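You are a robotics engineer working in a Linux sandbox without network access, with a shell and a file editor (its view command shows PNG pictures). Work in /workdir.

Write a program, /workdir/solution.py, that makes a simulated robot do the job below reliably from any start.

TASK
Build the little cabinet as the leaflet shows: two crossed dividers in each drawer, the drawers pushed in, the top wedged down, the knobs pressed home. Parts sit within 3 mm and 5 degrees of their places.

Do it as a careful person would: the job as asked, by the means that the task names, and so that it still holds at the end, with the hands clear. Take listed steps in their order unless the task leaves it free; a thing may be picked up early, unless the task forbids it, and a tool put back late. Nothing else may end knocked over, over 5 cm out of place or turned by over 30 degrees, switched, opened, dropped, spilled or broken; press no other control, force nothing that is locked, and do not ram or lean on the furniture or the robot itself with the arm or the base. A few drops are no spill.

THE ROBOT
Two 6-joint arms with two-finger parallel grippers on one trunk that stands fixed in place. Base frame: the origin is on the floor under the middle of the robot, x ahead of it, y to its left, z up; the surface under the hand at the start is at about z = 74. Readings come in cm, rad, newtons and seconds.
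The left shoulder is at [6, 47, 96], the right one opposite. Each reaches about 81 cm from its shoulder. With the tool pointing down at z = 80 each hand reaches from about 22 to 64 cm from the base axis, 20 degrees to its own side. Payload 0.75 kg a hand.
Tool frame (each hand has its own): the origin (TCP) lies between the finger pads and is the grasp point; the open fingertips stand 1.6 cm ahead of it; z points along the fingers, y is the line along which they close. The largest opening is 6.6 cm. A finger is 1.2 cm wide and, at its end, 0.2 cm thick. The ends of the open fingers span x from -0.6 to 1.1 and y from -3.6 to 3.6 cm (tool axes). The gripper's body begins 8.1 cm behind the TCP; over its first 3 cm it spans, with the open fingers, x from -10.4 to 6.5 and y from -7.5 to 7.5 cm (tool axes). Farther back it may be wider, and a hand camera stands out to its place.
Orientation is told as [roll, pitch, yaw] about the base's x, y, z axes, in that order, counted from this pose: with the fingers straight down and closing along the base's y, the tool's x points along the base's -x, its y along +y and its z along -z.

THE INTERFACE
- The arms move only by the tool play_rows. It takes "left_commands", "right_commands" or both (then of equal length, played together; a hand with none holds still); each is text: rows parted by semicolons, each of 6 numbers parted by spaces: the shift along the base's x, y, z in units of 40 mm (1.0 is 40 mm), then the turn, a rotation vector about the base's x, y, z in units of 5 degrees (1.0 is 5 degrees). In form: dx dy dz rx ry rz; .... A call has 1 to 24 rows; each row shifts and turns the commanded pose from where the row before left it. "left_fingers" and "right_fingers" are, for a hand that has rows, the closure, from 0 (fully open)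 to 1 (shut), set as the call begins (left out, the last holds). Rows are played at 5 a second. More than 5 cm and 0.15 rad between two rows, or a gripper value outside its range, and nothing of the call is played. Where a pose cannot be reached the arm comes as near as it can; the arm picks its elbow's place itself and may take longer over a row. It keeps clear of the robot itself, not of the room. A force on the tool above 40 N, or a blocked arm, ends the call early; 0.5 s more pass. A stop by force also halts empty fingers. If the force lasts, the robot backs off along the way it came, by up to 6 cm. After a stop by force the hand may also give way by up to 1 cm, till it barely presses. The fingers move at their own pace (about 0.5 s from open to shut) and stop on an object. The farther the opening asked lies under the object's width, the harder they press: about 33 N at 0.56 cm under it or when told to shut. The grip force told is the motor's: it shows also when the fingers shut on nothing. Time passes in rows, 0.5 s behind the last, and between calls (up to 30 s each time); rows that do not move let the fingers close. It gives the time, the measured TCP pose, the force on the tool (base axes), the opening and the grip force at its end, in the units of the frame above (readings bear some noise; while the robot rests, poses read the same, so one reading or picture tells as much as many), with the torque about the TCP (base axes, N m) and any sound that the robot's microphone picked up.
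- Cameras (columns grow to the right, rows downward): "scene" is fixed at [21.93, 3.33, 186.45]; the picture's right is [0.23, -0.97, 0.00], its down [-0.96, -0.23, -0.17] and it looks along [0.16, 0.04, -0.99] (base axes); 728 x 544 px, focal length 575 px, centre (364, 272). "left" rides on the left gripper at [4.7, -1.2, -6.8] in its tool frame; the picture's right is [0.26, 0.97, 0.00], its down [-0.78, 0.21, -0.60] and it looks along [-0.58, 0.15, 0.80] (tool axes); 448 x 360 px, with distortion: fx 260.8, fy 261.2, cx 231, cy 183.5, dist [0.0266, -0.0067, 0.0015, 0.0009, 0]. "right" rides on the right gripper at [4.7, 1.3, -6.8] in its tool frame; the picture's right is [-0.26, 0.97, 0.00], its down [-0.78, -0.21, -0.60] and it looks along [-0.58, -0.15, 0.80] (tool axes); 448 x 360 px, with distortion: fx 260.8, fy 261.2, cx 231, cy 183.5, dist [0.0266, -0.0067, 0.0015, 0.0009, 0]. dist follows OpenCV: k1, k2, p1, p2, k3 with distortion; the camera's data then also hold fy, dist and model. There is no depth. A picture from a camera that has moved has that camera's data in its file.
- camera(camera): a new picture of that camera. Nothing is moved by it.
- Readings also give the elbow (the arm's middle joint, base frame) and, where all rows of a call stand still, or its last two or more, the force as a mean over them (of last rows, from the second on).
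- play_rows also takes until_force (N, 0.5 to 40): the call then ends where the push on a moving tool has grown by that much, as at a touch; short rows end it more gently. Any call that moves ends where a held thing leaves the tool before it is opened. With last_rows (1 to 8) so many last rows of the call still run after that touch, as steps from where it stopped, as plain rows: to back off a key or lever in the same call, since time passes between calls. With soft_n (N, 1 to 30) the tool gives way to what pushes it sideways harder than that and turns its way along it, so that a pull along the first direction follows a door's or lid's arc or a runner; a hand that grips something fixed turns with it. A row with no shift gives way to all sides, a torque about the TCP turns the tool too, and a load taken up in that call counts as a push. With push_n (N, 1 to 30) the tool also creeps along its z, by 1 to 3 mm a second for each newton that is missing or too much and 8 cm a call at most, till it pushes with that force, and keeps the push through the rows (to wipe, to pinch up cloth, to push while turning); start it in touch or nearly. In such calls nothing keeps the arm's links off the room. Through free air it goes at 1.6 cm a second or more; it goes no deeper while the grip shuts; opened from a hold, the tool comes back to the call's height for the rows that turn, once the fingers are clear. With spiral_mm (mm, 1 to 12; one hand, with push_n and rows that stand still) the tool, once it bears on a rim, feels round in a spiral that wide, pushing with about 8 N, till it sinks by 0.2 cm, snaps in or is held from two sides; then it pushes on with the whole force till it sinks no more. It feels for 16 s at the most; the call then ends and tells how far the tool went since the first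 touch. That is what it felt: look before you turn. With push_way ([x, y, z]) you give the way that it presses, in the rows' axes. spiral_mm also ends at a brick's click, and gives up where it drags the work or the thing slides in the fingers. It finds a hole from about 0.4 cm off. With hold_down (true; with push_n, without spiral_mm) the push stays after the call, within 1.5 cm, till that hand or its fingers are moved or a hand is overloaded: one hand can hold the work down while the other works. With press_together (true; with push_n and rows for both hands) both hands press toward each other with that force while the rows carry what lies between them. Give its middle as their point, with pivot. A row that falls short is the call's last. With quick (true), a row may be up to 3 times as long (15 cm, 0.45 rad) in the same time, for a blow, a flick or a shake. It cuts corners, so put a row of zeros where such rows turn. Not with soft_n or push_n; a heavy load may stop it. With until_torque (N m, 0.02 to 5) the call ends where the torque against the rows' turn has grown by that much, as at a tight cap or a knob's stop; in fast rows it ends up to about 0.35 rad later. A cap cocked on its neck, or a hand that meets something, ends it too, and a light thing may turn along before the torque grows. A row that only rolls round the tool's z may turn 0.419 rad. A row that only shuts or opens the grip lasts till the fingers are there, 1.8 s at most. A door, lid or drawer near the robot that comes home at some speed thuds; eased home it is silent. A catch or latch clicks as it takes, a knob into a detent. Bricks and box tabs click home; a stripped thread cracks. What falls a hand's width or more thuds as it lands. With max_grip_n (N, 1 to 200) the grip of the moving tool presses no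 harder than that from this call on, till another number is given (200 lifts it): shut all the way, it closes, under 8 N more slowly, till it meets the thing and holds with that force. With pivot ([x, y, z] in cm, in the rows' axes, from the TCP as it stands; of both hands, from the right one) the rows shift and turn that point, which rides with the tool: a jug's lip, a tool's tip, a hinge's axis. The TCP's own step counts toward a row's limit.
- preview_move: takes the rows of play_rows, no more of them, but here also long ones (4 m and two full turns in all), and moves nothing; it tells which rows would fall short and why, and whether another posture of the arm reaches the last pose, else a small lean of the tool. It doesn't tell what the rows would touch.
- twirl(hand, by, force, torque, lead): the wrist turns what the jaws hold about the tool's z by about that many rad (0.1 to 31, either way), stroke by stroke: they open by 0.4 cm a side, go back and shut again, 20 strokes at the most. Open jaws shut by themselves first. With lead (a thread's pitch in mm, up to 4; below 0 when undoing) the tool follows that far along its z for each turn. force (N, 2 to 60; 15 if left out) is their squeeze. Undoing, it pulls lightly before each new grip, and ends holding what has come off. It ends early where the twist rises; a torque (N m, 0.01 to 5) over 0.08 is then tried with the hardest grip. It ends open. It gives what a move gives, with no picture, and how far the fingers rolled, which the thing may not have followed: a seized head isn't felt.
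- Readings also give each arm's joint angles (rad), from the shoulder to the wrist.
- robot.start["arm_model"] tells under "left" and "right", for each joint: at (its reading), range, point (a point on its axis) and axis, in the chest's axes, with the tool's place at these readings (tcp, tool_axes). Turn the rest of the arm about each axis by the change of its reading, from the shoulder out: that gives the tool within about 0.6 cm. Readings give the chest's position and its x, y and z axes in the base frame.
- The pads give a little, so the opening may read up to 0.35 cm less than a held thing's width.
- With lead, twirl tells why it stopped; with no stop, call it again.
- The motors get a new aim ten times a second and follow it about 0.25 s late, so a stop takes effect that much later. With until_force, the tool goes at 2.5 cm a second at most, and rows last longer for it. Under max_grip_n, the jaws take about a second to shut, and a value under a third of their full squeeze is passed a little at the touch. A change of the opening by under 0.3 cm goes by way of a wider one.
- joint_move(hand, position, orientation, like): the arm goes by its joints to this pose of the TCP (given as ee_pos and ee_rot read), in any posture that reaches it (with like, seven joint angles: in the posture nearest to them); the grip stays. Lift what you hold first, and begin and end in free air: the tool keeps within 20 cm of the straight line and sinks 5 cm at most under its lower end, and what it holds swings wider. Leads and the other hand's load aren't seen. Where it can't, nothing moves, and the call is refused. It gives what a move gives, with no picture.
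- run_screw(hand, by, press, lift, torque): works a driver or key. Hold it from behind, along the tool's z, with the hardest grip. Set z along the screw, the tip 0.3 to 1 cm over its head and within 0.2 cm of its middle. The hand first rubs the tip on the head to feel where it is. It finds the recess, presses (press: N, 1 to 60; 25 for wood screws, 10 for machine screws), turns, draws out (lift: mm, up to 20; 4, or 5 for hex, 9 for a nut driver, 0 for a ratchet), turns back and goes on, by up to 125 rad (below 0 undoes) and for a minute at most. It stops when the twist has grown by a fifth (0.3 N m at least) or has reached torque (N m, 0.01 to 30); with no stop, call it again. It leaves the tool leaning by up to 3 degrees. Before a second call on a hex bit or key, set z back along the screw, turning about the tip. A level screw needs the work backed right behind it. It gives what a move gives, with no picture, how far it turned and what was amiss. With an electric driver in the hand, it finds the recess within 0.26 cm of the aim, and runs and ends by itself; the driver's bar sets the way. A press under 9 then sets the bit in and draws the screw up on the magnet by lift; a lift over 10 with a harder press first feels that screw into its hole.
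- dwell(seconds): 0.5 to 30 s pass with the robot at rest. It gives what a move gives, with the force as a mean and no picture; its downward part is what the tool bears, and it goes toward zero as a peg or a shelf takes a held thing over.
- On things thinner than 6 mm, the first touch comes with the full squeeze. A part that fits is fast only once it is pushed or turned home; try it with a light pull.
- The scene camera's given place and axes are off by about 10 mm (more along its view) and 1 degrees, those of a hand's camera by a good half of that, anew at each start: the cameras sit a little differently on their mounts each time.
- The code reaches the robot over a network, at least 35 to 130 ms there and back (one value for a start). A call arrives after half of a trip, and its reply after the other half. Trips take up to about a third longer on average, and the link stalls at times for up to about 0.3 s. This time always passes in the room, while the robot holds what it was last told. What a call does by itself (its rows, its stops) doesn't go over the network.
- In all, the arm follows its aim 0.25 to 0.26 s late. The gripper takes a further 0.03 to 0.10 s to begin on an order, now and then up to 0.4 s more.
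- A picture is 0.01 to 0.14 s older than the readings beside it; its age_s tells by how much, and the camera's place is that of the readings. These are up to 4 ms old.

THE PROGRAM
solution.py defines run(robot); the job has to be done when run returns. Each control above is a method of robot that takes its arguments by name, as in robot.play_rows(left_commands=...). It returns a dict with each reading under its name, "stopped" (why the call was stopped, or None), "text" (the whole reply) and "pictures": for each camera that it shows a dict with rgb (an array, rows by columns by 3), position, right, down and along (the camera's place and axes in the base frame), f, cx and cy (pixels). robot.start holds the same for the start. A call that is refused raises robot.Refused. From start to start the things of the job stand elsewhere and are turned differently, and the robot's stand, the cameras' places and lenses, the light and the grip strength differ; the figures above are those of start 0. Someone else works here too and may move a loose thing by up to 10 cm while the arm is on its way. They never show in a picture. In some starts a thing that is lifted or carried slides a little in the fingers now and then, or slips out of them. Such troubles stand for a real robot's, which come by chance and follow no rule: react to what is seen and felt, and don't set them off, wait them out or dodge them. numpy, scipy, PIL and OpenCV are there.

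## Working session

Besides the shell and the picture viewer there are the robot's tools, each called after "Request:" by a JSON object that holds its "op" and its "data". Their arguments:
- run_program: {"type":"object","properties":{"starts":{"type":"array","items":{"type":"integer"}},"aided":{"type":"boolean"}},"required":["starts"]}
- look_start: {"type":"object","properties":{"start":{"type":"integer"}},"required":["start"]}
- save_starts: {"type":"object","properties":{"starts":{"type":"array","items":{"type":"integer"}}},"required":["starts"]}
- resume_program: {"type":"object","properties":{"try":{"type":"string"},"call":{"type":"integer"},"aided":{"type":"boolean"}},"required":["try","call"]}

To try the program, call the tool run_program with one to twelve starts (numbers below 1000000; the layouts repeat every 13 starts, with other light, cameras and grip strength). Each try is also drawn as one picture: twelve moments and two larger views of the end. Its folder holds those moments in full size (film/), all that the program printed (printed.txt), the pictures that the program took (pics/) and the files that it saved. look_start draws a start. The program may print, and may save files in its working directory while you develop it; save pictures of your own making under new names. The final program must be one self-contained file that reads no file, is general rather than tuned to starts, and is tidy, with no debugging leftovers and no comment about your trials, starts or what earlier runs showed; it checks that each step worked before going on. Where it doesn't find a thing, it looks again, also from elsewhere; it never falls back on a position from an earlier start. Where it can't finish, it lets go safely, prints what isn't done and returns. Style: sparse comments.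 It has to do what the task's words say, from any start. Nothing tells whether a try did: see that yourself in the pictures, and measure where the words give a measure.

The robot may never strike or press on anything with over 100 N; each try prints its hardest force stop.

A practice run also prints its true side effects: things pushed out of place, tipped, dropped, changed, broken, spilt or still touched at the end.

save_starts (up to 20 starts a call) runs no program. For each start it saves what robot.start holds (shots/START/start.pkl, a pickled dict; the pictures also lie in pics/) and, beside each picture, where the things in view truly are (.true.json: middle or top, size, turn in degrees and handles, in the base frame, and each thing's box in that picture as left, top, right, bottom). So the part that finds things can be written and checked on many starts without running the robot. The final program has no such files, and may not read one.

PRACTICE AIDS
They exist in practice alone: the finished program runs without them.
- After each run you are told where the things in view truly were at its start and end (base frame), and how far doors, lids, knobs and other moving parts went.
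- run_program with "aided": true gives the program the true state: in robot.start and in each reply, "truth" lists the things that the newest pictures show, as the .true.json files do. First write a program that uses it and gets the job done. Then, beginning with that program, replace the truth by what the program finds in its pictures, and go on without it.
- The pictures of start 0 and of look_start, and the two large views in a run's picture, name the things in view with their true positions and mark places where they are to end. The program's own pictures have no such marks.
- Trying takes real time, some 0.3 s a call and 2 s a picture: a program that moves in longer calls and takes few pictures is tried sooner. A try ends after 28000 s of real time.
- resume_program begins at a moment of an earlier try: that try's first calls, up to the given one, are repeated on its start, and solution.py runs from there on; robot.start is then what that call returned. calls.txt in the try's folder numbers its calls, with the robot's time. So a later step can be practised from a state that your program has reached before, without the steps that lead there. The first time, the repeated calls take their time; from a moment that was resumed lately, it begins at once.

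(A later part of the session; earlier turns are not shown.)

```bash
cd /workdir && cat src/d_parts.py src/e_vision.py
```

```text
# The kit. Every part's axes are those of the finished cabinet: x from front to back, y to the left, z up.

TABLE = 74.0
FOOT_HEIGHT, SIDE_Y, SIDE_HEIGHT, TENON_DEPTH, TENON_TOP = 2.2, 7.2, 13.0, 1.5, 16.6
RUNNER_TOPS = (0.0, 4.4, 8.8)
GROOVE_X = 4.7
TOP_THICKNESS = 1.2
DRAWER_HALF, DRAWER_HEIGHT, DRAWER_FLOOR, CROSSING_X = 4.85, 3.6, 0.55, 0.35


def mirrored(xs, ys, zs):
    return [(xs, ys, zs), (xs, (-ys[1], -ys[0]), zs)]


def ring(middle, u, v, radius, count=24):
    turn = np.arange(count + 1) * 2 * math.pi / count
    return middle + radius * (np.outer(np.cos(turn), u) + np.outer(np.sin(turn), v))


def side_shape(sign):
    """The left (+1) or right (-1) side, about the middle of the shoulder that stands on the foot."""
    def inward(a, b):
        return -sign * a, -sign * b
    board = (-0.6, 0.6)
    return Shape([((-5.6, 5.6), board, (0, SIDE_HEIGHT)), ((-3, 3), board, (-TENON_DEPTH, 0)),
                  ((-2, 2), board, (0, TENON_TOP))]
                 + [((-5.4, 4.2), inward(0.6, 1.3), (z - 0.6, z)) for z in RUNNER_TOPS[1:]],
                 [((4.32, 5.06), inward(0.1, 1), (-1, 14)), ((-0.67, 0.67), (-1, 1), (14.1, 15.38))])


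def drawer_shape():
    hole = ring(vec(-DRAWER_HALF, 0, 1.8), EY, EZ, 0.4, 12)
    inside = (DRAWER_FLOOR, 4)
    return Shape([((-DRAWER_HALF, DRAWER_HALF), (-6.5, 6.5), (0, DRAWER_HEIGHT))],
                 [((-3.25, 3.95), (-5.6, 5.6), inside), ((-0.02, 0.72), (-5.9, 5.9), inside),
                  ((-3.55, 4.25), (-0.37, 0.37), inside)],
                 lines=[(a, b, -EX, -EX, True) for a, b in zip(hole, hole[1:])])


def finger_shape(sign):
    """One finger, about the place of its tip when the jaws are shut."""
    def at(x, y, z):
        return vec(x, sign * (y + 0.102 * (1.47 - z) + 0.016 * (x - 0.3)), z)
    inner = vec(0, -sign, -0.05)
    lines = [(at(-0.144, 0, 1.47), at(0.837, 0, 1.47), inner, inner, True),
             (at(-0.144, 0, 1.47), at(-2.253, 0, -4.5), inner, inner, True),
             (at(0.216, 0, -0.312), at(-1.1, 0, -4), inner, inner, True),
             (at(0.216, 0, -0.312), at(0.921, 0, -4), inner, inner, True),
             (at(0.834, 0.178, 1.47), at(1.54, 1.3, -2), EX, EX, True)]
    tip = [at(x, y, 1.47) for x in (-0.144, 0.837) for y in (0, 0.178)]
    waist = [at(x, y, -2.4) for x in (-1.51, 1.62) for y in (0, 1.42)]
    root = [at(x, y, -6) for x in (-2.8, 3.1) for y in (0, 3.1)]
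    return Shape(lines=lines, pieces=[tip + waist, waist + root])


FOOT = Shape([((-6.1, 6.1), (-9.8, 9.8), (-FOOT_HEIGHT, 0))], mirrored((-3.07, 3.07), (6.53, 7.87), (-1.7, 1)))
SIDES = {sign: side_shape(sign) for sign in (1, -1)}
BACK = Shape([((-0.3, 0.3), (-7, 7), (0, 12.9))])
TOP = Shape([((-6.1, 6.1), (-9.8, 9.8), (0, TOP_THICKNESS)), ((-0.8, 0.8), (-3.6, 3.6), (0, 4))],
            mirrored((-2.09, 2.09), (6.52, 7.88), (-1, 2)) + [((-1, 1), (-2.4, 2.4), (TOP_THICKNESS, 2.8))])
DRAWER = drawer_shape()
LONG_DIVIDER = Shape([((-0.3, 0.3), (-5.83, 5.83), (0, 3))], [((-1, 1), (-0.37, 0.37), (1.45, 4))])
SHORT_DIVIDER = Shape([((-0.3, 0.3), (-3.83, 3.83), (0, 3))], [((-1, 1), (-0.37, 0.37), (-1, 1.55))])
PANEL_RACK = Shape([((-8, 8), (-8, 8), (0, 2.2))])
DIVIDER_RACK = Shape([((-13, 13), (-6.75, 6.75), (0, 1.6))])
KNOB_BLOCK = Shape([((-6, 6), (-2, 2), (0, 2))])
WEDGE = convex_shape([(x, y, z) for x, height in ((-2.3, 1.3), (2.3, 0.9)) for y in (-0.6, 0.6) for z in (0, height)])
KNOB = turned_shape([(-1.8, 0), (-1.8, 1.1), (-0.8, 1.1), (-0.8, 0.6), (0, 0.6), (0, 0.37), (1.2, 0.37), (1.2, 0)])
FINGERS = {sign: finger_shape(sign) for sign in (1, -1)}
PALM = Shape(pieces=[box_corners((-3.2, 3.2), (-7.5, 7.5), (-11.5, -6)), box_corners((-3, 3), (-3.5, 3.5), (-21, -11)),
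                     box_corners((-10.4, -3), (-2.6, 2.6), (-14, -8.1)), box_corners((3, 6.5), (-2.6, 2.6), (-12, -6.2))])
LIMB = Shape([((-3, 3), (-3.5, 3.5), (-2, 32))])
STAND = Shape([((-20, 18), (-70, 70), (60, 83.5)), ((-20, -2), (-70, 70), (60, 150))]
              + mirrored((-4, 16.5), (36.5, 57.5), (60, 86)) + mirrored((-1, 13), (40, 54), (60, 100)))
DIRECTIONS = 12


def spread(shift, turn):
    """Covariance of a pose from the deviations of its shift and turn, in its own axes."""
    return np.diag(np.concatenate([np.broadcast_to(shift, 3), np.broadcast_to(turn, 3)]) ** 2 + 1e-8)


def on_table(shift, turn):
    return spread((shift, shift, 0), (0, 0, turn))


def spread_about(T, shift, turn):
    """The same, with the deviations told at the pose T within the frame."""
    carry = np.kron(np.eye(2), T[:3, :3])
    carry[:3, 3:] = skew(T[:3, 3]) @ T[:3, :3]
    return carry @ spread(shift, turn) @ carry.T


class Frame:
    """A pose that rides on its parent, with the shape that stands there, if any."""

    def __init__(self, local, parent=None, shape=None, name=""):
        self.local, self.parent, self.shape, self.name = local, parent, shape, name

    @property
    def T(self):
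        return self.local if self.parent is None else self.parent.T @ self.local

    @property
    def place(self):
        return self.T[:3, 3]

    def put(self, T, parent=None):
        self.local, self.parent = T if parent is None else inv(parent.T) @ T, parent

    @property
    def root(self):
        return self if self.parent is None else self.parent.root

    def rides_on(self, other):
        return self is other or (self.parent is not None and self.parent.rides_on(other))

    def nudge(self, twist):
        self.local = self.local @ pose(twist[:3], rot(twist[3:]))

    def twist_to(self, local):
        step = inv(self.local) @ local
        return np.concatenate([step[:3, 3], rotvec(step[:3, :3])])


def given_pose(picture):
    u, _, v = np.linalg.svd(np.array([picture["right"], picture["down"], picture["along"]], float).T)
    return pose(picture["position"], u @ v)


def edge_maps(image):
    """For each direction, how much of an edge runs that way through each pixel."""
    gx, gy = (cv2.Sobel(image, cv2.CV_32F, *order) / 8 for order in ((1, 0), (0, 1)))
    xx, xy, yy = (cv2.GaussianBlur(cv2.transform(a * b, np.ones((1, 3))), (0, 0), 0.8)
                  for a, b in ((gx, gx), (gx, gy), (gy, gy)))
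    maps = []
    for k in range(DIRECTIONS):
        c, s = math.cos(k * math.pi / DIRECTIONS), math.sin(k * math.pi / DIRECTIONS)
        across = np.maximum(xx * (s * s) - xy * (2 * s * c) + yy * (c * c), 0)
        edge = np.maximum(np.sqrt(across) - 1.5 * np.sqrt(np.maximum(xx + yy - across, 0)), 0) ** 2
        maps.append((255 * edge / (edge + 36)).astype(np.uint8))
    return maps


def widened(maps, blur):
    kernel = np.ones((2 * blur - 1,) * 2, np.uint8)
    return np.array([cv2.GaussianBlur(cv2.dilate(m, kernel), (0, 0), 0.6 * blur) for m in maps])


def direction_index(rise, run):
    return np.round(np.arctan2(rise, run) * DIRECTIONS / math.pi).astype(int) % DIRECTIONS


class View:
    """A picture, the frame of its camera, and the robot's own parts that stand in the way."""

    def __init__(self, picture, frame, blockers=()):
        self.frame, self.blockers = frame, list(blockers)
        self.rgb = np.asarray(picture["rgb"])
        self.focal = vec(picture["f"], picture.get("fy") or picture["f"])
        self.centre = vec(picture["cx"], picture["cy"])
        self.dist = np.zeros(5) if picture.get("dist") is None else np.array(picture["dist"], float)
        self.size = vec(*self.rgb.shape[1::-1])
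        self.image = cv2.GaussianBlur(self.rgb.astype(np.float32), (0, 0), 0.7)
        self.image *= 110 / max(50.0, float(np.percentile(self.image, 65)))
        self._maps = {}

    def lens(self, points):
        depth = np.maximum(points[..., 2], 0.1)
        x, y = points[..., 0] / depth, points[..., 1] / depth
        k1, k2, p1, p2, k3 = self.dist
        r2 = np.minimum(x * x + y * y, 2.0)
        gain = 1 + r2 * (k1 + r2 * (k2 + r2 * k3))
        return np.stack([x * gain + 2 * p1 * x * y + p2 * (r2 + 2 * x * x),
                         y * gain + p1 * (r2 + 2 * y * y) + 2 * p2 * x * y], -1) * self.focal + self.centre

    def project(self, points):
        return self.lens(apply(inv(self.frame.T), points))

    def rays(self, pixels):
        K = np.array([[self.focal[0], 0, self.centre[0]], [0, self.focal[1], self.centre[1]], [0, 0, 1]])
        plain = cv2.undistortPoints(np.asarray(pixels, float).reshape(-1, 1, 2), K, self.dist).reshape(-1, 2)
        return np.column_stack([plain, np.ones(len(plain))]) @ self.frame.T[:3, :3].T

    def on_level(self, pixels, z):
        eye, rays = self.frame.place, self.rays(pixels)
        return eye + rays * ((z - eye[2]) / np.minimum(rays[:, 2], -1e-3))[:, None]

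    def sees(self, points, things, margin=0.12):
        T = self.frame.T
        local = apply(inv(T), points)
        pixels = self.lens(local)
        seen = (local[:, 2] > 1) & np.all((pixels > 3) & (pixels < self.size - 4), 1)
        for group, grow in ((self.blockers, margin), (things, -0.006)):
            for thing in group:
                if seen.any():
                    back = inv(thing.T)
                    seen[seen] = ~thing.shape.hides(apply(back, T[:3, 3]), apply(back, points[seen]), grow)
        return seen

    def maps(self, blur):
        if blur not in self._maps:
            if 0 not in self._maps:
                self._maps[0] = edge_maps(self.image)
            self._maps[blur] = widened(self._maps[0], blur)
        return self._maps[blur]

    def crossings(self, pixels, along, reach, keep=3):
        """Offsets and strengths of the strongest picture edges across each sample."""
        across = along[:, ::-1] * (-1, 1)
        steps = np.arange(-reach - 1, reach + 1.01, 0.5)
        profile = 0
        for k in (-1.5, 0, 1.5):
            grid = (pixels[:, None] + across[:, None] * steps[:, None] + along[:, None] * k).astype(np.float32)
            profile = profile + cv2.remap(self.image, grid[..., 0], grid[..., 1], cv2.INTER_LINEAR,
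                                          borderMode=cv2.BORDER_REPLICATE) / 3
        slope = np.linalg.norm(profile[:, 2:] - profile[:, :-2], axis=2)
        before, here, after = slope[:, :-2], slope[:, 1:-1], slope[:, 2:]
        peaks = np.where((here >= after) & (here > before), here, 0)
        offsets = steps[2:-2] + 0.25 * (before - after) / np.minimum(before - 2 * here + after, -1e-6)
        best = np.argsort(-peaks, 1)[:, :keep]
        strength = np.take_along_axis(peaks, best, 1)
        return np.where(strength > 0, np.take_along_axis(offsets, best, 1), 99), strength


class Outline:
    """Samples of the things' edges in one view, and how they move with the free frames."""

    def __init__(self, view, shown, things, free=(), step=5.0):
        self.view, self.shown = view, list(shown)
        T = view.frame.T
        points, ways, owner = [np.zeros((0, 3))], [np.zeros((0, 3))], [np.zeros(0, int)]
        for k, thing in enumerate(self.shown):
            M = thing.T
            p, w, _ = thing.shape.samples(apply(inv(M), T[:3, 3]), step / view.focal[0])
            points.append(apply(M, p)), ways.append(w @ M[:3, :3].T), owner.append(np.full(len(p), k))
        points, ways, owner = np.concatenate(points), np.concatenate(ways), np.concatenate(owner)
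        seen = view.sees(points, things)
        points, ways, self.owner = points[seen], ways[seen], owner[seen]
        self.points, self.pixels = points, view.project(points)
        slopes = np.stack([view.project(points + 0.001 * axis) - self.pixels for axis in np.eye(3)], -1) / 0.001
        along = np.einsum("nij,nj->ni", slopes, ways)
        self.along = along / np.maximum(np.linalg.norm(along, axis=1, keepdims=True), 1e-9)
        self.motion = np.zeros((len(points), 2, 6 * len(free)))
        for k, frame in enumerate(free):
            sense = np.array([t.rides_on(frame) for t in self.shown], float)[self.owner] - view.frame.rides_on(frame)
            M = frame.T
            turning = np.cross(M[:3, :3].T, (points - M[:3, 3])[:, None]).transpose(0, 2, 1)
            self.motion[:, :, 6 * k:6 * k + 6] = sense[:, None, None] * np.concatenate(
                [slopes @ M[:3, :3], slopes @ turning], 2)
        self.across = np.einsum("ni,nij->nj", self.along[:, ::-1] * (-1, 1), self.motion)

    def merit(self, twists, blur):
        """Summed edge evidence for each of many twists."""
        maps = self.view.maps(blur)
        way = direction_index(self.along[:, 1], self.along[:, 0])
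        u = (twists @ self.motion[:, 0].T + self.pixels[:, 0] + 0.5).astype(int).clip(0, maps.shape[2] - 1)
        v = (twists @ self.motion[:, 1].T + self.pixels[:, 1] + 0.5).astype(int).clip(0, maps.shape[1] - 1)
        return maps[way, v, u].sum(1) / 255


class Fit:
    """Moves the free frames, within their joint prior, till the shown things' edges match the views."""

    def __init__(self, views, shown, things, free, prior, step=5.0):
        self.views, self.shown, self.things, self.step = views, list(shown), list(things), step
        self.free, self.prior = list(free), prior
        self.origin = self.state()
        self.weight = np.linalg.inv(self.prior)
        self.covariance, self.support, self.score = self.prior, {}, 0.0

    def outlines(self, step):
        found = [Outline(view, self.shown, self.things, self.free, step) for view in self.views]
        return [o for o in found if len(o.pixels)]

    def pull(self):
        return np.concatenate([frame.twist_to(local) for frame, local in zip(self.free, self.origin)])

    def state(self):
        return [frame.local for frame in self.free]

    def restore(self, state=None):
        for frame, local in zip(self.free, state or self.origin):
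            frame.local = local

    def step_by(self, twist):
        for k, frame in enumerate(self.free):
            frame.nudge(twist[6 * k:6 * k + 6])

    def refine(self, reaches=(5, 3, 2)):
        for reach in reaches:
            outlines = self.outlines(self.step)
            if not outlines:
                self.support, self.score = {}, 0.0
                return self
            found = [o.view.crossings(o.pixels, o.along, reach) for o in outlines]
            offsets, strength = (np.concatenate(part) for part in zip(*found))
            trust = np.clip((strength - 1.5) / 9, 0, 1) * (0.3 + 0.7 * strength / (strength[:, :1] + 1e-6))
            J = np.concatenate([o.across for o in outlines])
            pull, twist, rows = self.pull(), np.zeros(J.shape[1]), np.arange(len(J))
            for scale in np.geomspace(0.7 * reach, max(0.5, 0.2 * reach), 6):
                weights = trust / (1 + ((offsets - (J @ twist)[:, None]) / scale) ** 2) ** 2
                pick = weights.argmax(1)
                w = 0.5 * weights[rows, pick]
                H = J.T @ (J * w[:, None]) + self.weight
                twist = np.linalg.solve(H, J.T @ (w * offsets[rows, pick]) + self.weight @ pull)
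            self.step_by(twist)
        self.covariance = np.linalg.inv(H)
        hit = (np.clip((strength - 1.5) / 5, 0, 1) * np.exp(-0.5 * ((offsets - (J @ twist)[:, None]) / 0.7) ** 2)).max(1)
        owner = np.concatenate([o.owner for o in outlines])
        self.support = {t: (float(hit[owner == k].mean()), int(np.sum(owner == k)))
                        for k, t in enumerate(self.shown) if np.any(owner == k)}
        pull = self.pull()
        self.score = float(np.sum(hit - 0.25) - 0.5 * pull @ self.weight @ pull)
        return self

    def doubt(self):
        """By how many pixels the edges of the least certain thing may be off."""
        worst = 0.0
        for o in self.outlines(2 * self.step):
            variance = np.sum((o.across @ self.prior) * o.across, 1)
            worst = max(worst, np.max(np.bincount(o.owner, variance) / np.maximum(np.bincount(o.owner), 1)))
        return math.sqrt(worst)

    def guesses(self, count, tries):
        """Twists, drawn from the prior and bred, under which many edges match."""
        outlines = self.outlines(1.7 * self.step)
        if not outlines:
            return []
        J = np.concatenate([o.across for o in outlines])
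        root = np.linalg.cholesky(self.prior)
        seen = J @ root
        doubt = math.sqrt(np.mean(np.sum(seen ** 2, 1)))
        gains, axes = np.linalg.eigh(seen.T @ seen / len(J))
        gains = np.sqrt(np.maximum(gains, 1e-12))
        rng = np.random.default_rng(0)
        flock = rng.normal(size=(tries, len(root))) * (gains > 0.3) * 1.3
        for blur in [b for b in (6, 4) if b < doubt] + [2, 1]:
            for _ in range(2):
                merit = sum(o.merit(flock @ (root @ axes).T, blur) for o in outlines) - 0.3 * np.sum(flock ** 2, 1)
                leaders, order = [], np.argsort(-merit)
                while len(order) and len(leaders) < 24:
                    leaders.append(flock[order[0]])
                    order = order[np.linalg.norm((flock[order] - leaders[-1]) * gains, axis=1) > blur + 0.5]
                noise = np.minimum(0.5 * blur / gains, 0.5) * (gains > 0.3)
                flock = np.concatenate([leaders, np.repeat(leaders, 40, 0) + rng.normal(
                    size=(40 * len(leaders), len(root))) * noise])
        return [root @ axes @ leader for leader in leaders[:count]]

    def search(self, count=3, tries=2500):
        start, results = self.state(), []
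        for twist in [np.zeros(len(self.prior))] + self.guesses(count, tries):
            self.restore(start)
            self.step_by(twist)
            self.refine((4, 2))
            results.append((self.score, self.state()))
        self.restore(max(results, key=lambda result: result[0])[1])
        return self.refine((3, 2))

    def match(self, thing, least=8):
        """Share of the thing's visible edges that were found."""
        share, count = self.support.get(thing, (0.0, 0))
        return share if count >= least else 0.0

    def overall(self, least=12):
        total = sum(count for _, count in self.support.values())
        return sum(share * count for share, count in self.support.values()) / total if total >= least else 0.0
```

```bash
cd /workdir && cat src/f_find.py src/g_arm.py
```

```text
CELL = 0.25
FIELD_X, FIELD_Y = np.arange(8, 92, CELL), np.arange(-68, 72, CELL)
FIELD = np.stack(np.meshgrid(FIELD_X, FIELD_Y, indexing="ij"), -1)
RIM = 44


def from_above(view, z):
    """The picture redrawn on the field's grid at one height, and where it has anything to show."""
    local = apply(inv(view.frame.T), np.dstack([FIELD, np.full(FIELD.shape[:2], z)]))
    pixels = view.lens(local).astype(np.float32)
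    shown = (local[..., 2] > 1) & np.all((pixels > 2) & (pixels < view.size - 3), -1)
    return cv2.remap(view.image, pixels[..., 0], pixels[..., 1], cv2.INTER_LINEAR,
                     borderMode=cv2.BORDER_REPLICATE), shown


def cells_of(points):
    return (np.asarray(points)[..., :2] - FIELD[0, 0]) / CELL


def paint(mask, points):
    hull = cv2.convexHull(np.round(cells_of(points)[:, ::-1].clip(-2000, 2000)).astype(np.int32))
    cv2.fillConvexPoly(mask, hull, 1)


def covered(view, things, z):
    """The cells at one height that the things hide from the view."""
    mask, eye = np.zeros(FIELD.shape[:2], np.uint8), view.frame.place
    for thing in things:
        for piece in thing.shape.pieces:
            rays = apply(thing.T, piece) - eye
            paint(mask, eye + rays * ((z - eye[2]) / np.minimum(rays[:, 2], -0.5))[:, None])
    return mask


def disc(radius):
    size = 2 * round(radius / CELL) + 1
    return cv2.getStructuringElement(cv2.MORPH_ELLIPSE, (size, size))


def peaks(score, count, apart):
    score = score.astype(np.float32)
    for _ in range(count):
        i, j = np.unravel_index(score.argmax(), score.shape)
        yield i, j, float(score[i, j])
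        cv2.circle(score, (int(j), int(i)), int(apart), -1e9, -1)


def level_edges(members, count=90):
    """Samples of the upper, level edges of an assembly, and their directions, by height."""
    ends = np.concatenate([apply(m.T, m.shape.ends[m.shape.convex & np.any(
        m.shape.normals @ m.T[2, :3] > 0.9, 1)]) for m in members])
    lengths = np.linalg.norm(ends[:, 1] - ends[:, 0], axis=1)
    marks = (np.arange(count) + 0.5) * lengths.sum() / count
    which = np.searchsorted(np.cumsum(lengths), marks)
    ways = (ends[:, 1] - ends[:, 0])[which] / lengths[which, None]
    points = ends[which, 1] - ways * (np.cumsum(lengths)[which] - marks)[:, None]
    levels = np.round(points[:, 2] * 2)
    return {points[levels == z, 2].mean(): (points[levels == z, :2], ways[levels == z, :2])
            for z in np.unique(levels) if np.sum(levels == z) > 5}


def flat_places(view, members, yaws, count, known=()):
    """Shifts and turns on the table under which an assembly, posed about the origin, matches the picture best."""
    rows, columns = (n - 2 * RIM for n in FIELD.shape[:2])
    sums = np.zeros((len(yaws), (rows + 1) // 2, (columns + 1) // 2), np.uint16)
    for level, (points, ways) in level_edges(members).items():
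        maps = widened(edge_maps(from_above(view, level)[0]), 2)
        maps[:, cv2.dilate(covered(view, list(known) + view.blockers, level), disc(0.5)) > 0] = 60
        for total, yaw in zip(sums, yaws):
            R = rot(EZ * yaw)[:2, :2]
            cells = np.round(points @ R.T / CELL).astype(int).clip(-RIM, RIM) + RIM
            for (i, j), k in zip(cells, direction_index(*(ways @ R.T).T)):
                total += maps[k, i:i + rows:2, j:j + columns:2]
    return [flat(*FIELD[RIM + 2 * i, RIM + 2 * j], 0, yaws[sums[:, i, j].argmax()])
            for i, j, _ in peaks(sums.max(0), count, 5)]


def unlike_table(image, free):
    """How much redder each cell is than the table, and how bright it is beside the table round it."""
    red, green = image[..., 0], image[..., 1]
    hue = cv2.GaussianBlur((red - green) / (red + green + 8), (0, 0), 0.6)
    middle = free & (np.abs(FIELD[..., 0] - 52) < 22) & (np.abs(FIELD[..., 1] - 5) < 48)
    off = hue - np.percentile(hue[middle if middle.sum() > 500 else free], 35)
    table = (free & (off < 0.03)).astype(np.float32)
    around = cv2.blur(green * table, (41, 41)) + 0.01 * np.median(green[table > 0])
    return off, green * (cv2.blur(table, (41, 41)) + 0.01) / around


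def largest(mask):
    count, labels, stats, _ = cv2.connectedComponentsWithStats(mask.astype(np.uint8))
    return labels == (1 + stats[1:, cv2.CC_STAT_AREA].argmax() if count > 1 else 1)


def table_and_leaflet(view, things):
    """The cells of the table that things can lie on, and a prism round the leaflet."""
    image, shown = from_above(view, TABLE)
    taken = cv2.dilate(covered(view, things, TABLE), disc(1)) > 0
    free = shown & ~taken & (cv2.dilate(covered(view, view.blockers, TABLE), disc(3)) == 0)
    off, _ = unlike_table(image, free)
    plain = cv2.morphologyEx((free & (off < 0.035)).astype(np.uint8), cv2.MORPH_OPEN, disc(0.75))
    table, leaflet = np.zeros_like(plain), np.zeros_like(plain)
    paint(table, FIELD[largest(cv2.morphologyEx(plain | taken, cv2.MORPH_CLOSE, disc(1.5)))])
    other = table & free & (plain == 0) & (FIELD[..., 0] > 58)
    outline = FIELD[largest(cv2.morphologyEx(other, cv2.MORPH_OPEN, disc(2.5)))]
    if len(outline) < 1500:
        return table > 0, None
    corners = cv2.approxPolyDP(cv2.convexHull(outline.astype(np.float32)), 1.2, True)[:, 0]
    paint(leaflet, corners)
    return (table > 0) & (cv2.dilate(leaflet, disc(1.5)) == 0), Shape(
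        pieces=[[(x + 0.25 * rise, y, TABLE + rise) for x, y in corners for rise in (0, 30)]])


def dark_spots(view, things, table):
    """Small dark parts on the table, the plainest first: the place of each, and its yaw if it is long."""
    level, half = TABLE + 1.3, 14
    image, shown = from_above(view, level)
    hidden = cv2.morphologyEx(cv2.dilate(covered(view, things, level), disc(0.25)), cv2.MORPH_CLOSE, disc(1))
    hidden |= cv2.dilate(covered(view, view.blockers, level), disc(2))
    free = shown & (cv2.erode(table.astype(np.uint8), disc(1)) > 0) & (hidden == 0)
    if free.sum() < 500:
        return []
    off, light = unlike_table(image, free)
    dark = np.pad(np.clip((off - 0.02) / 0.04, 0, 1) * np.clip((0.8 - light) / 0.2, 0, 1) * free, 3 * half)
    grid = np.mgrid[-half:half + 1, -half:half + 1] * CELL
    yaws, edges = [None], [np.hypot(*grid) - 1.05]
    for yaw in np.arange(12) * math.pi / 12:
        along, across = np.tensordot(rot(EZ * yaw)[:2, :2].T, grid, 1)
        yaws.append(yaw), edges.append(np.maximum(np.abs(along) - 2.2, np.abs(across) - 0.6))
    kernels = [((e < 0) / np.sum(e < 0) - 0.7 * (np.abs(e - 0.9) < 0.35) / np.sum(np.abs(e - 0.9) < 0.35))
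               .astype(np.float32) for e in edges]
    dark, spots = dark.astype(np.float32), []
    for i, j, _ in peaks(cv2.blur(dark, (5, 5)), 16, 6):
        window = dark[max(i - 2 * half, 0):i + 2 * half + 1, max(j - 2 * half, 0):j + 2 * half + 1]
        scores = np.array([cv2.matchTemplate(window, kernel, cv2.TM_CCORR) for kernel in kernels])
        k, di, dj = np.unravel_index(scores.argmax(), scores.shape)
        if scores.max() > 0.3:
            window[di:di + 2 * half + 1, dj:dj + 2 * half + 1] *= edges[k] > 0.45
            spots.append((scores.max(), FIELD[0, 0] + CELL * vec(i + di - 4 * half, j + dj - 4 * half), yaws[k]))
    return [(place, yaw) for _, place, yaw in sorted(spots, key=lambda spot: -spot[0])]
MOUNTS = {"left": pose((4.75, -1.25, -6.845), rot((-0.5442, -0.4183, 1.2642))),
          "right": pose((4.75, 1.25, -6.845), rot((-0.4491, -0.5826, 1.7588)))}
OPEN = 6.6
FINGER_TIP = vec(0.35, 0, 1.47)
# How far a joint stays off its command: per N m that it bears, and by its friction (rad).
SAG = vec(2.85, 2.85, 2.85, 8.2, 6.7, 12) / 1000
FRICTION, FRICTION_BY_LOAD = vec(5.5, 3.8, 7.2, 2.4, 1.5, 6) / 1000, vec(0, 1.2, 0, 1.9, 1.7, 0) / 1000
# Doubt about the joints' zeros, the shoulder's pose and the fingers' pose on the wrist.
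ARM_DOUBT = np.diag(np.repeat([0.012, 0.04, 0.6, 0.006, 0.2, 0.008], 3) ** 2)
ARM_DRIFT = np.diag(np.repeat([0, 0.0004, 0.01, 0, 0.01, 0.0004], 3) ** 2)
READING_DOUBT = spread(0.02, 0.001)


class Arm:
    """Where an arm truly is, from its readings and the errors found in them so far."""

    def __init__(self, side):
        self.side = side
        self.zero, self.base, self.tip = np.zeros(6), np.eye(4), np.eye(4)
        self.tool = Frame(np.eye(4), None, PALM)
        self.camera = Frame(MOUNTS[side], self.tool)
        self.fingers = [Frame(np.eye(4), self.tool, FINGERS[sign]) for sign in (1, -1)]
        self.limbs = [Frame(np.eye(4), None, LIMB), Frame(np.eye(4), None, LIMB)]
        self.body = [self.tool] + self.fingers + self.limbs
        self.q, self.gap, self.aim = np.zeros(6), OPEN, np.eye(4)
        self.held, self.load, self.bias = None, 0.0, np.zeros(6)

    def read(self, reply):
        self.q = inverse(self.side, pose(reply[self.side + "_ee_pos"], from_rpy(reply[self.side + "_ee_rot"])))
        self.gap = reply[self.side + "_finger_gap"]
        self.refresh()

    def read_picture(self, picture):
        self.q = inverse(self.side, given_pose(picture) @ inv(MOUNTS[self.side]))
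        self.refresh()

    def refresh(self):
        T, points, axes = forward(self.side, self.q + self.zero)
        self.tool.local = self.base @ T @ self.tip
        for finger, sign in zip(self.fingers, (1, -1)):
            finger.local = pose((0, sign * self.gap / 2, 0))
        for limb, start, end in zip(self.limbs, points[1:3], points[2:4]):
            along = unit(end - start)
            limb.local = self.base @ pose(start, np.column_stack([np.cross(axes[1], along), axes[1], along]))

    def pose_at(self, q):
        return self.base @ forward(self.side, q + self.zero)[0] @ self.tip

    def joints(self, T):
        return inverse(self.side, inv(self.base) @ T @ inv(self.tip)) - self.zero

    def solve(self, T):
        """Joint readings that bring the tool to a pose; None if it is out of reach."""
        if norm(span_of(self.side, T)) > 62:
            return None
        q = self.joints(T)
        return q if np.all(q > JOINT_LOW) and np.all(q < JOINT_HIGH) else None

    def reach(self, *poses):
        """The joint readings for all the poses; None if one is out of reach."""
        qs = list(itertools.takewhile(lambda q: q is not None, map(self.solve, poses)))
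        return qs if len(qs) == len(poses) and np.ptp(qs, axis=0).max() < 1.5 else None

    def sensitivity(self):
        """How the tool's pose, in its own axes, changes with the arm's errors."""
        T = self.tool.local
        by_base = np.eye(6)
        by_base[:3, 3:] = -skew(T[:3, 3] - SHOULDER[self.side])
        moves = np.hstack([jacobian(self.side, self.q + self.zero), by_base])
        return np.hstack([np.kron(np.eye(2), T[:3, :3].T) @ moves, np.eye(6)])

    def nudge(self, change):
        self.zero = self.zero + change[:6]
        self.base = moved(np.eye(4), change[6:9], change[9:12], SHOULDER[self.side]) @ self.base
        self.tip = self.tip @ pose(change[12:15], rot(change[15:]))
        self.refresh()

    def command(self, q, sense, force=(0, 0, 0)):
        """The aim under which the joints rest at q, each having come in the given sense, and press with a force."""
        T, points, axes = forward(self.side, q)
        torque = -0.01 * np.cross(axes, T[:3, 3] - points) @ force
        for mass, place, last in ((1.19, points[2], 1), (1.05, apply(T, (-1.2, 0, -10.2)), 5), (self.load, T[:3, 3], 5)):
            arms = place - points
            torque += 0.0981 * mass * (arms[:, 0] * axes[:, 1] - arms[:, 1] * axes[:, 0]) * (np.arange(6) <= last)
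        return q + self.bias - SAG * torque + sense * (FRICTION + FRICTION_BY_LOAD * np.abs(torque))

    def cloud(self, qs, gap, cargo=()):
        """Points on the hand, the forearm and the cargo at each posture, and the radius that each stands for."""
        fingers = [FINGERS[sign].skin(0.7) + (0, sign * gap / 2, 0) for sign in (1, -1)]
        groups = fingers + [apply(T, shape.skin(1.2)) for shape, T in cargo] + [PALM.skin(1.8)]
        local = np.concatenate(groups)
        radii = np.concatenate([np.zeros(len(local) - len(groups[-1])), np.full(len(groups[-1]), 0.5), np.full(9, 4.0)])
        cloud = []
        for q in qs:
            T, points, _ = forward(self.side, q + self.zero)
            cloud.append(np.concatenate([apply(self.base @ T @ self.tip, local), np.linspace(points[2], points[3], 9)]))
        return np.array(cloud), radii


class Belief:
    """One Kalman filter over the arms' errors, the scene camera and the poses of the things."""

    def __init__(self, arms):
        self.P, self.slots = np.zeros((0, 0)), {}
        self.owners = {arm.tool: arm for arm in arms}
        for arm in arms:
            self.reset(arm, ARM_DOUBT)

    def reset(self, key, covariance):
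        if key not in self.slots:
            self.slots[key] = slice(len(self.P), len(self.P) + len(covariance))
            self.P = np.pad(self.P, (0, len(covariance)))
        s = self.slots[key]
        self.P[s], self.P[:, s] = 0, 0
        self.P[s, s] = covariance

    def loosen(self, key, covariance):
        self.P[self.slots[key], self.slots[key]] += covariance

    def movers(self, frames):
        """The uncertain frames that these ride on."""
        found = []
        for frame in frames:
            while frame is not None:
                if frame not in found and (frame in self.slots or frame in self.owners):
                    found.append(frame)
                frame = frame.parent
        return found

    def prior(self, frames):
        A, noise = np.zeros((6 * len(frames), len(self.P))), 1e-9 * np.eye(6 * len(frames))
        for k, frame in enumerate(frames):
            rows = slice(6 * k, 6 * k + 6)
            if frame in self.owners:
                A[rows, self.slots[self.owners[frame]]] = self.owners[frame].sensitivity()
                noise[rows, rows] = READING_DOUBT
            else:
                A[rows, self.slots[frame]] = np.eye(6)
        return A, A @ self.P @ A.T + noise

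    def absorb(self, fit):
        twist = np.concatenate([Frame(local).twist_to(frame.local) for frame, local in zip(fit.free, fit.origin)])
        fit.restore()
        A, prior = self.prior(fit.free)
        gain = np.linalg.solve(prior, A @ self.P).T
        change = gain @ twist
        self.P -= gain @ (prior - fit.covariance) @ gain.T
        self.P = (self.P + self.P.T) / 2
        for key, s in self.slots.items():
            key.nudge(change[s])
```

```bash
cd /workdir && cat src/h_bench.py src/i_survey.py
```

```text
PARKED = {"left": pose((27, 56, 107), TOOL_DOWN), "right": pose((28, -52, 107), TOOL_DOWN)}
FAR = 3.0


class Trouble(Exception):
    """A step did not work; the job looks again and tries anew."""


def least_gap(cloud, radii, things, floor=True):
    """For each set of points, its least distance from the things and the table, up to FAR."""
    gaps = np.minimum((cloud[..., 2] - radii).min(1) - TABLE, FAR) if floor else np.full(len(cloud), FAR)
    low, high = (cloud - radii[:, None]).min(1) - FAR, (cloud + radii[:, None]).max(1) + FAR
    for thing in things:
        T, shape = thing.T, thing.shape
        middle, half = apply(T, shape.middle), np.abs(T[:3, :3]) @ (shape.high - shape.middle)
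        sets = np.nonzero(np.all((low < middle + half) & (high > middle - half), 1))[0]
        if len(sets):
            local = apply(inv(T), cloud[sets])
            beyond = np.abs(local - shape.middle) - (shape.high - shape.middle)
            apart = np.maximum(np.maximum(beyond[..., 0], beyond[..., 1]), beyond[..., 2])
            near = apart - radii < gaps[sets, None]
            if near.any():
                apart[near] = np.maximum(apart[near], shape.distance(local[near]))
            gaps[sets] = np.minimum(gaps[sets], (apart - radii).min(1))
    return gaps


def shortest_path(nodes, cost, passable, draw, rounds=(0, 25, 50)):
    """Nodes that lead from the first to the second, with more drawn as needed; None if none do."""
    known = {}
    for extra in rounds:
        nodes = nodes + [node for node in (draw() for _ in range(extra)) if node is not None]
        costs = np.array([[cost(a, b) for b in nodes] for a in nodes])
        for _ in range(60):
            for (i, j), free in known.items():
                if not free:
                    costs[i, j] = costs[j, i] = 0
            before = dijkstra(costs, indices=1, return_predecessors=True)[1]
            if before[0] < 0:
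                break
            path = [0]
            while path[-1] != 1:
                path.append(before[path[-1]])
            for i, j in zip(path, path[1:]):
                if (i, j) not in known:
                    known[i, j] = passable(nodes[i], nodes[j])
                if not known[i, j]:
                    break
            else:
                return [nodes[i] for i in path]
    return None


def rows_between(a, b):
    """About how many rows a straight run of the joints takes."""
    d = b - a
    return max(math.hypot(55 * d[0], 45 * d[1] + 25 * d[2], 22 * d[2], 12 * d[3], 15 * d[4]) / 4.5,
               math.hypot(abs(d[0]) * 0.5 + abs(d[5]) + 0.7 * abs(d[3]), d[1] + d[2] + d[4]) / 0.15)


def eased(count):
    share = np.arange(1, count + 1) / count
    return 0.2 * share + 0.8 * share ** 2 * (3 - 2 * share)


def lying(T, shift, turn, rise=0.0, tilt=0.0):
    """Covariance, in a thing's own axes, of shifts and turns on the table."""
    return spread_about(pose(R=T[:3, :3].T), (shift, shift, rise), (tilt, tilt, turn))


class Bench:
    """The robot, what it believes about the table, and the means to look and to move."""

    def __init__(self, robot):
        self.robot = robot
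        self.left, self.right = self.arms = [Arm("left"), Arm("right")]
        self.belief = Belief(self.arms)
        self.things, self.fixtures, self.table = [], [Frame(np.eye(4), None, STAND)], None
        self.scene_camera = Frame(given_pose(robot.start["pictures"]["scene"]))
        self.belief.reset(self.scene_camera, spread((0.8, 0.8, 1.3), 0.015))
        self.rng = np.random.default_rng(0)
        self.take(robot.start)

    def take(self, reply):
        for arm in self.arms:
            arm.read(reply)
        return reply

    def other(self, arm):
        return self.right if arm is self.left else self.left

    def add(self, thing, covariance):
        self.things.append(thing)
        self.belief.reset(thing, covariance)

    # Looking

    def view(self, arm=None):
        name = "scene" if arm is None else arm.side
        picture = self.robot.camera(camera=name)["pictures"][name]
        if arm is None:
            return View(picture, self.scene_camera, self.left.body + self.right.body)
        arm.read_picture(picture)
        self.belief.loosen(arm, ARM_DRIFT)
        return View(picture, arm.camera, arm.fingers + self.other(arm).body)

    def fit(self, views, skip=(), near=False):
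        """The best match of all things in view, not yet believed."""
        shown = [thing for thing in self.things if not any(thing.rides_on(frame) for frame in skip)]
        counts = sum(np.bincount(Outline(view, shown, self.things, step=8).owner, minlength=len(shown))
                     for view in views)
        shown = [thing for thing, count in zip(shown, counts) if count > 3]
        free = self.belief.movers([view.frame for view in views] + shown)
        fit = Fit(views, shown, self.things, free, self.belief.prior(free)[1])
        doubt = 0 if near else fit.doubt()
        if doubt > 6:
            return fit.search(6, 8000)
        return fit.search(2, 1500) if doubt > 1.8 else fit.refine((4, 3, 2))

    def learn(self, views, near=False):
        """Updates the belief from the views; tells how well each thing in them matched."""
        for thing in self.things:
            if thing.parent is None:
                self.belief.loosen(thing, lying(thing.T, 0.006, 0.0006))
        fit = self.fit(views, near=near)
        matches = {thing: fit.match(thing) for thing, (_, count) in fit.support.items() if count >= 8}
        poor = [thing for thing, share in matches.items() if share < 0.4]
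        if poor and len(poor) < len(matches):
            fit.restore()
            fit = self.fit(views, poor, near)
        if fit.overall() > 0.5:
            self.belief.absorb(fit)
            return matches
        fit.restore()
        return dict.fromkeys(matches, 0.0)

    def look(self, *arms):
        self.views = [self.view(arm) for arm in arms]
        return self.learn(self.views)

    # Keeping clear

    def cargo(self, arm):
        back = inv(arm.tool.T)
        return [(thing.shape, back @ thing.T) for thing in self.things if thing.rides_on(arm.tool)]

    def obstacles(self, skip=()):
        return [thing for thing in self.things if not any(thing.rides_on(frame) for frame in skip)] + self.fixtures

    def clearance(self, arm, qs, gap=None, cargo=(), skip=(), alone=False):
        """The least distance of the arm from everything else, at each posture."""
        cloud, radii = arm.cloud(qs, arm.gap if gap is None else gap, cargo)
        gaps = least_gap(cloud, radii, self.obstacles([arm.tool, *skip]))
        return gaps if alone else np.minimum(gaps, least_gap(cloud, radii + 1.5, self.other(arm).body, False))

    def route(self, arm, goal, gap, margin=1.8):
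        """Postures that lead to the goal by straight runs of the joints; None if there is no way."""
        cargo, ends = self.cargo(arm), np.array([arm.q, goal])
        at_ends = self.clearance(arm, ends, gap, cargo) - 0.15
        if at_ends[1] < -0.4:
            return None
        places = np.array([arm.pose_at(q)[:3, 3] for q in ends])
        upright = arm.held is not None and arm.held.shape is DRAWER

        def passable(a, b):
            qs = np.linspace(a, b, 3 + int(rows_between(a, b) * 2.5))
            poses = np.array([arm.pose_at(q) for q in qs])
            if upright and (poses @ arm.held.local)[:, 2, 2].min() < 0.85:
                return False
            away = np.linalg.norm(poses[:, None, :3, 3] - places, axis=2)
            needed = np.minimum((at_ends + 0.25 * away).min(1), margin)
            return all(np.all(self.clearance(arm, qs[k::3], gap, cargo) > needed[k::3]) for k in (1, 2, 0))

        def allowed(q):
            return q if np.all(q > JOINT_LOW) and np.all(q < JOINT_HIGH) else None

        def draw():
            return allowed(ends[0] + (ends[1] - ends[0]) * self.rng.uniform(size=6)
                           + self.rng.normal(vec(0, -0.35, 0, 0, 0, 0), vec(0.35, 0.3, 0.3, 0.2, 0.3, 0.2)))

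        nodes = list(ends)
        for q in ends:
            T = arm.pose_at(q)
            nodes += [arm.solve(moved(T, way)) for way in (4 * EZ, 10 * EZ, 18 * EZ, -6 * T[:3, 2], -13 * T[:3, 2])]
            nodes += [allowed(q - vec(0, lift, 0, 0, -lift * (q[4] < 1.6), 0)) for lift in (0.15, 0.35)]
        return shortest_path([q for q in nodes if q is not None], lambda a, b: rows_between(a, b) + 2, passable, draw)

    # Moving

    def place_joints(self, arm, T):
        """Sets the commanded pose anew, wherever it was."""
        self.take(self.robot.joint_move(hand=arm.side, position=T[:3, 3].tolist(), orientation=to_rpy(T[:3, :3])))
        arm.aim, arm.bias = T, np.zeros(6)

    def play(self, arm, aims, gap=None):
        rows = []
        for q in aims:
            T = forward(arm.side, q)[0]
            shift, turn = between(arm.aim, T)
            count = 1 + int(max(norm(shift) / 4.9, norm(turn) / 0.148))
            rows += [" ".join(f"{v / count:.6f}" for v in (*(shift / 4), *(turn / DEG / 5)))] * count
            arm.aim = T
        fingers = {} if gap is None else {arm.side + "_fingers": float(np.clip(1 - gap / OPEN, 0, 1))}
        for first in range(0, len(rows), 24):
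            reply = self.take(self.robot.play_rows(**{arm.side + "_commands": ";".join(rows[first:first + 24])}, **fingers))
            if reply["stopped"]:
                self.place_joints(arm, forward(arm.side, arm.command(arm.q, 0))[0])
                raise Trouble(f"the {arm.side} arm was stopped: {reply['stopped']}")

    def follow(self, arm, qs, gap=None, force=(0, 0, 0)):
        """Runs through the postures, one a row, making up for sag and friction."""
        at, aims = arm.q, []
        for q in qs:
            sense = np.clip((q - at) / 0.002, -1, 1)
            at = np.where(np.abs(sense) == 1, q, at)
            aims.append(arm.command(q, sense, force))
        self.play(arm, aims, gap)

    def travel(self, arm, goal, gap=None):
        """Goes to a posture by a free way; the other arm makes room if it must."""
        if goal is None:
            raise Trouble(f"the {arm.side} arm cannot reach")
        path = self.route(arm, goal, gap)
        if path is None and self.park(self.other(arm)):
            path = self.route(arm, goal, gap)
        if path is None:
            raise Trouble(f"the {arm.side} arm finds no free way")
        self.run_along(arm, path, gap)

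    def run_along(self, arm, path, gap=None):
        self.follow(arm, [a + (b - a) * share for a, b in zip(path, path[1:])
                          for share in eased(2 + int(1.3 * rows_between(a, b)))], gap)

    def park(self, arm):
        """Takes the arm out of the way; tells whether it moved."""
        goal = arm.solve(PARKED[arm.side])
        path = self.route(arm, goal, None) if rows_between(arm.q, goal) > 1 else None
        if path:
            self.run_along(arm, path)
        return bool(path)

    def line(self, arm, start, end, step):
        shift, turn = between(start, end)
        count = 1 + int(max(norm(shift), 15 * norm(turn)) / step)
        qs = [arm.joints(blend(start, end, (k + 1) / count)) for k in range(count)]
        if np.any(np.array(qs) < JOINT_LOW - 0.15) or np.any(np.array(qs) > JOINT_HIGH + 0.08):
            raise Trouble(f"the {arm.side} arm cannot reach")
        return qs

    def slide(self, arm, T, step=1.2, gap=None, force=(0, 0, 0)):
        """Moves the tool straight to a pose; the fingers go first."""
        self.follow(arm, [arm.q] * (0 if gap is None else 2) + self.line(arm, arm.tool.T, T, step), gap, force)

    def settle(self, arm, T, tolerance=0.1, point=FINGER_TIP, tries=3):
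        """Corrects the tool in free air till a point on it is where it should be."""
        goal = arm.joints(T)
        for _ in range(tries):
            if norm(apply(T, point) - apply(arm.tool.T, point)) < tolerance:
                break
            moving = np.abs(goal - arm.q) > 0.002
            self.follow(arm, [goal])
            arm.bias += 0.3 * np.clip(goal - arm.q, -0.01, 0.01) * moving

    def rest(self, arm, gap=None, rows=2):
        """Stays where the arm is, without pressing, while the fingers move."""
        self.follow(arm, [arm.q] * rows, gap)
def panel_rack():
    rack = Frame(flat(0, 0, TABLE), None, PANEL_RACK, "panel rack")
    return [rack, Frame(pose((0, 6, 2.2)), rack, SIDES[1], "left side"),
            Frame(pose((0, -1, 2.2)), rack, SIDES[-1], "right side"),
            Frame(flat(0, -6.0, 0.55, -math.pi / 2), rack, BACK, "back")]


def divider_rack():
    rack = Frame(flat(0, 0, TABLE), None, DIVIDER_RACK, "divider rack")
    kinds = (LONG_DIVIDER, "long divider"), (SHORT_DIVIDER, "short divider")
    return [rack] + [Frame(pose((4.5 * k - 11.22, 0, 0.6)), rack, *kinds[k % 2]) for k in range(6)]


def single(shape, name):
    return [Frame(flat(0, 0, TABLE - shape.low[2]), None, shape, name)]


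def strain(qs):
    """How near the postures come to the joints' limits."""
    qs = np.reshape(qs, (-1, 6))
    return float(np.exp(-np.minimum(qs - JOINT_LOW, JOINT_HIGH - qs) / 0.12).sum(1).max())


class Survey(Bench):
    """Finds the parts and learns the errors of the cameras and the arms."""

    def all_of(self, *shapes):
        return [thing for thing in self.things if thing.shape in shapes]

    def find_mounts(self):
        for arm in self.arms:
            view = View(self.robot.start["pictures"][arm.side], arm.camera)
            Fit([view], arm.fingers, arm.fingers, [arm.camera], spread((0.5, 0.5, 0.9), 0.007), 3).search(4, 4000)

    def spot(self, view, members, yaws, count=4):
        """Puts an assembly where the scene picture shows it; tells how well it matches there."""
        root, rest, results = members[0], members[0].local, []
        known = [thing for thing in self.things if thing not in members]
        for T in flat_places(view, members, np.array(yaws) * DEG, count, known):
            root.local = T @ rest
            fit = Fit([view], members, members + known, [root], lying(root.T, 0.6, 0.06), 3).refine((4, 3, 2))
            results.append((fit.score, fit.overall(), root.local))
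        _, match, root.local = max(results, key=lambda result: result[0])
        return match

    def find_large_parts(self):
        view, nearly_square = self.view(), range(-20, 21, 5)
        wanted = [(single(DRAWER, "drawer"), range(0, 360, 5)) for _ in range(3)] + [
            (single(TOP, "top"), range(0, 180, 5)), (single(FOOT, "foot"), range(0, 180, 5)),
            (panel_rack(), nearly_square), (divider_rack(), nearly_square), (single(KNOB_BLOCK, "block"), nearly_square)]
        for members, yaws in wanted:
            if self.spot(view, members, yaws) < 0.55:
                raise Trouble(f"the {members[0].name} is not to be seen")
            self.add(members[0], lying(members[0].T, 6, 0.2, 0.02, 0.002))
            for part in members[1:]:
                self.add(part, spread(0.07, (0.015, 0.03 if part.shape is BACK else 0.01, 0.01)))
        self.learn([view], near=True)
        return view

    def vantages(self, arm, point, distance):
        """Postures from which the hand's camera looks at the point, and the camera's pose at each."""
        for heading, lean, roll in itertools.product(range(0, 360, 30), (0, 22, 44, 66), (0, 60, 180, 300)):
            if lean or not roll:
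                T = pose(R=tool_axes(heading * DEG, lean * DEG, roll * DEG))
                camera = T @ arm.camera.local
                T[:3, 3] = point - distance * camera[:3, 2] - camera[:3, 3]
                q = arm.solve(T) if camera[2, 2] < -0.15 else None
                if q is not None:
                    yield q, T @ arm.camera.local

    def observe(self, arm, subjects, point, distance=17.0, liking=lambda along: 0.0):
        """Brings a hand's camera to where it sees most of the subjects' edges near the point."""
        near = [t for t in self.obstacles([arm.tool]) + self.other(arm).body
                if norm(apply(t.T, t.shape.middle) - point) < distance + t.shape.radius + 5]
        options = [(0.5 * strain(q) + 0.02 * rows_between(arm.q, q) - liking(camera[:3, 2]) + extra, q, camera[:3, 3])
                   for scale, extra in ((1, 0), (1.4, 0.5)) for q, camera in self.vantages(arm, point, scale * distance)]
        rated = []
        for cost, q, eye in sorted(options, key=lambda option: option[0]):
            if len(rated) < 14 and self.clearance(arm, [q], None if arm.held else OPEN, self.cargo(arm))[0] > 1.5:
                for subject in subjects:
                    points = apply(subject.T, subject.shape.samples(apply(inv(subject.T), eye), 0.04)[0])
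                    points = points[np.linalg.norm(points - point, axis=1) < 0.55 * distance]
                    for thing in near:
                        points = points[~thing.shape.hides(apply(inv(thing.T), eye), apply(inv(thing.T), points))]
                    cost -= math.log(len(points) + 1) / len(subjects)
                rated.append((cost, q))
        for _, q in sorted(rated, key=lambda option: option[0])[:3]:
            path = self.route(arm, q, None if arm.held else OPEN)
            if path:
                self.run_along(arm, path, None if arm.held else OPEN)
                return True
        return False

    def find_arm_errors(self):
        """Looks at the parts from several sides with each hand."""
        foot, top, rack, dividers = (self.all_of(shape)[0] for shape in (FOOT, TOP, PANEL_RACK, DIVIDER_RACK))
        drawers = sorted(self.all_of(DRAWER), key=lambda drawer: drawer.place[0])
        tours = {self.right: ((top, 20, 60), (foot, 80, 45), (rack, -20, 45), (top, 120, 70), (rack, 40, 70)),
                 self.left: ((drawers[1], -20, 60), (foot, -80, 45), (dividers, 20, 45), (drawers[0], -120, 70),
                             (drawers[2], -40, 70))}
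        for arm, tour in tours.items():
            good = 0
            for thing, heading, dip in tour:
                wanted = rot(EZ * heading * DEG) @ rot(EY * dip * DEG) @ EX
                if self.observe(arm, [thing], thing.place + EZ * (8 if thing is rack else 1), 27 if good < 2 else 22,
                                lambda along: 6 * along @ wanted):
                    good += self.look(arm).get(thing, 0) > 0.5
            self.park(arm)
            if good < 3:
                raise Trouble(f"the {arm.side} hand's camera does not find the parts")
```

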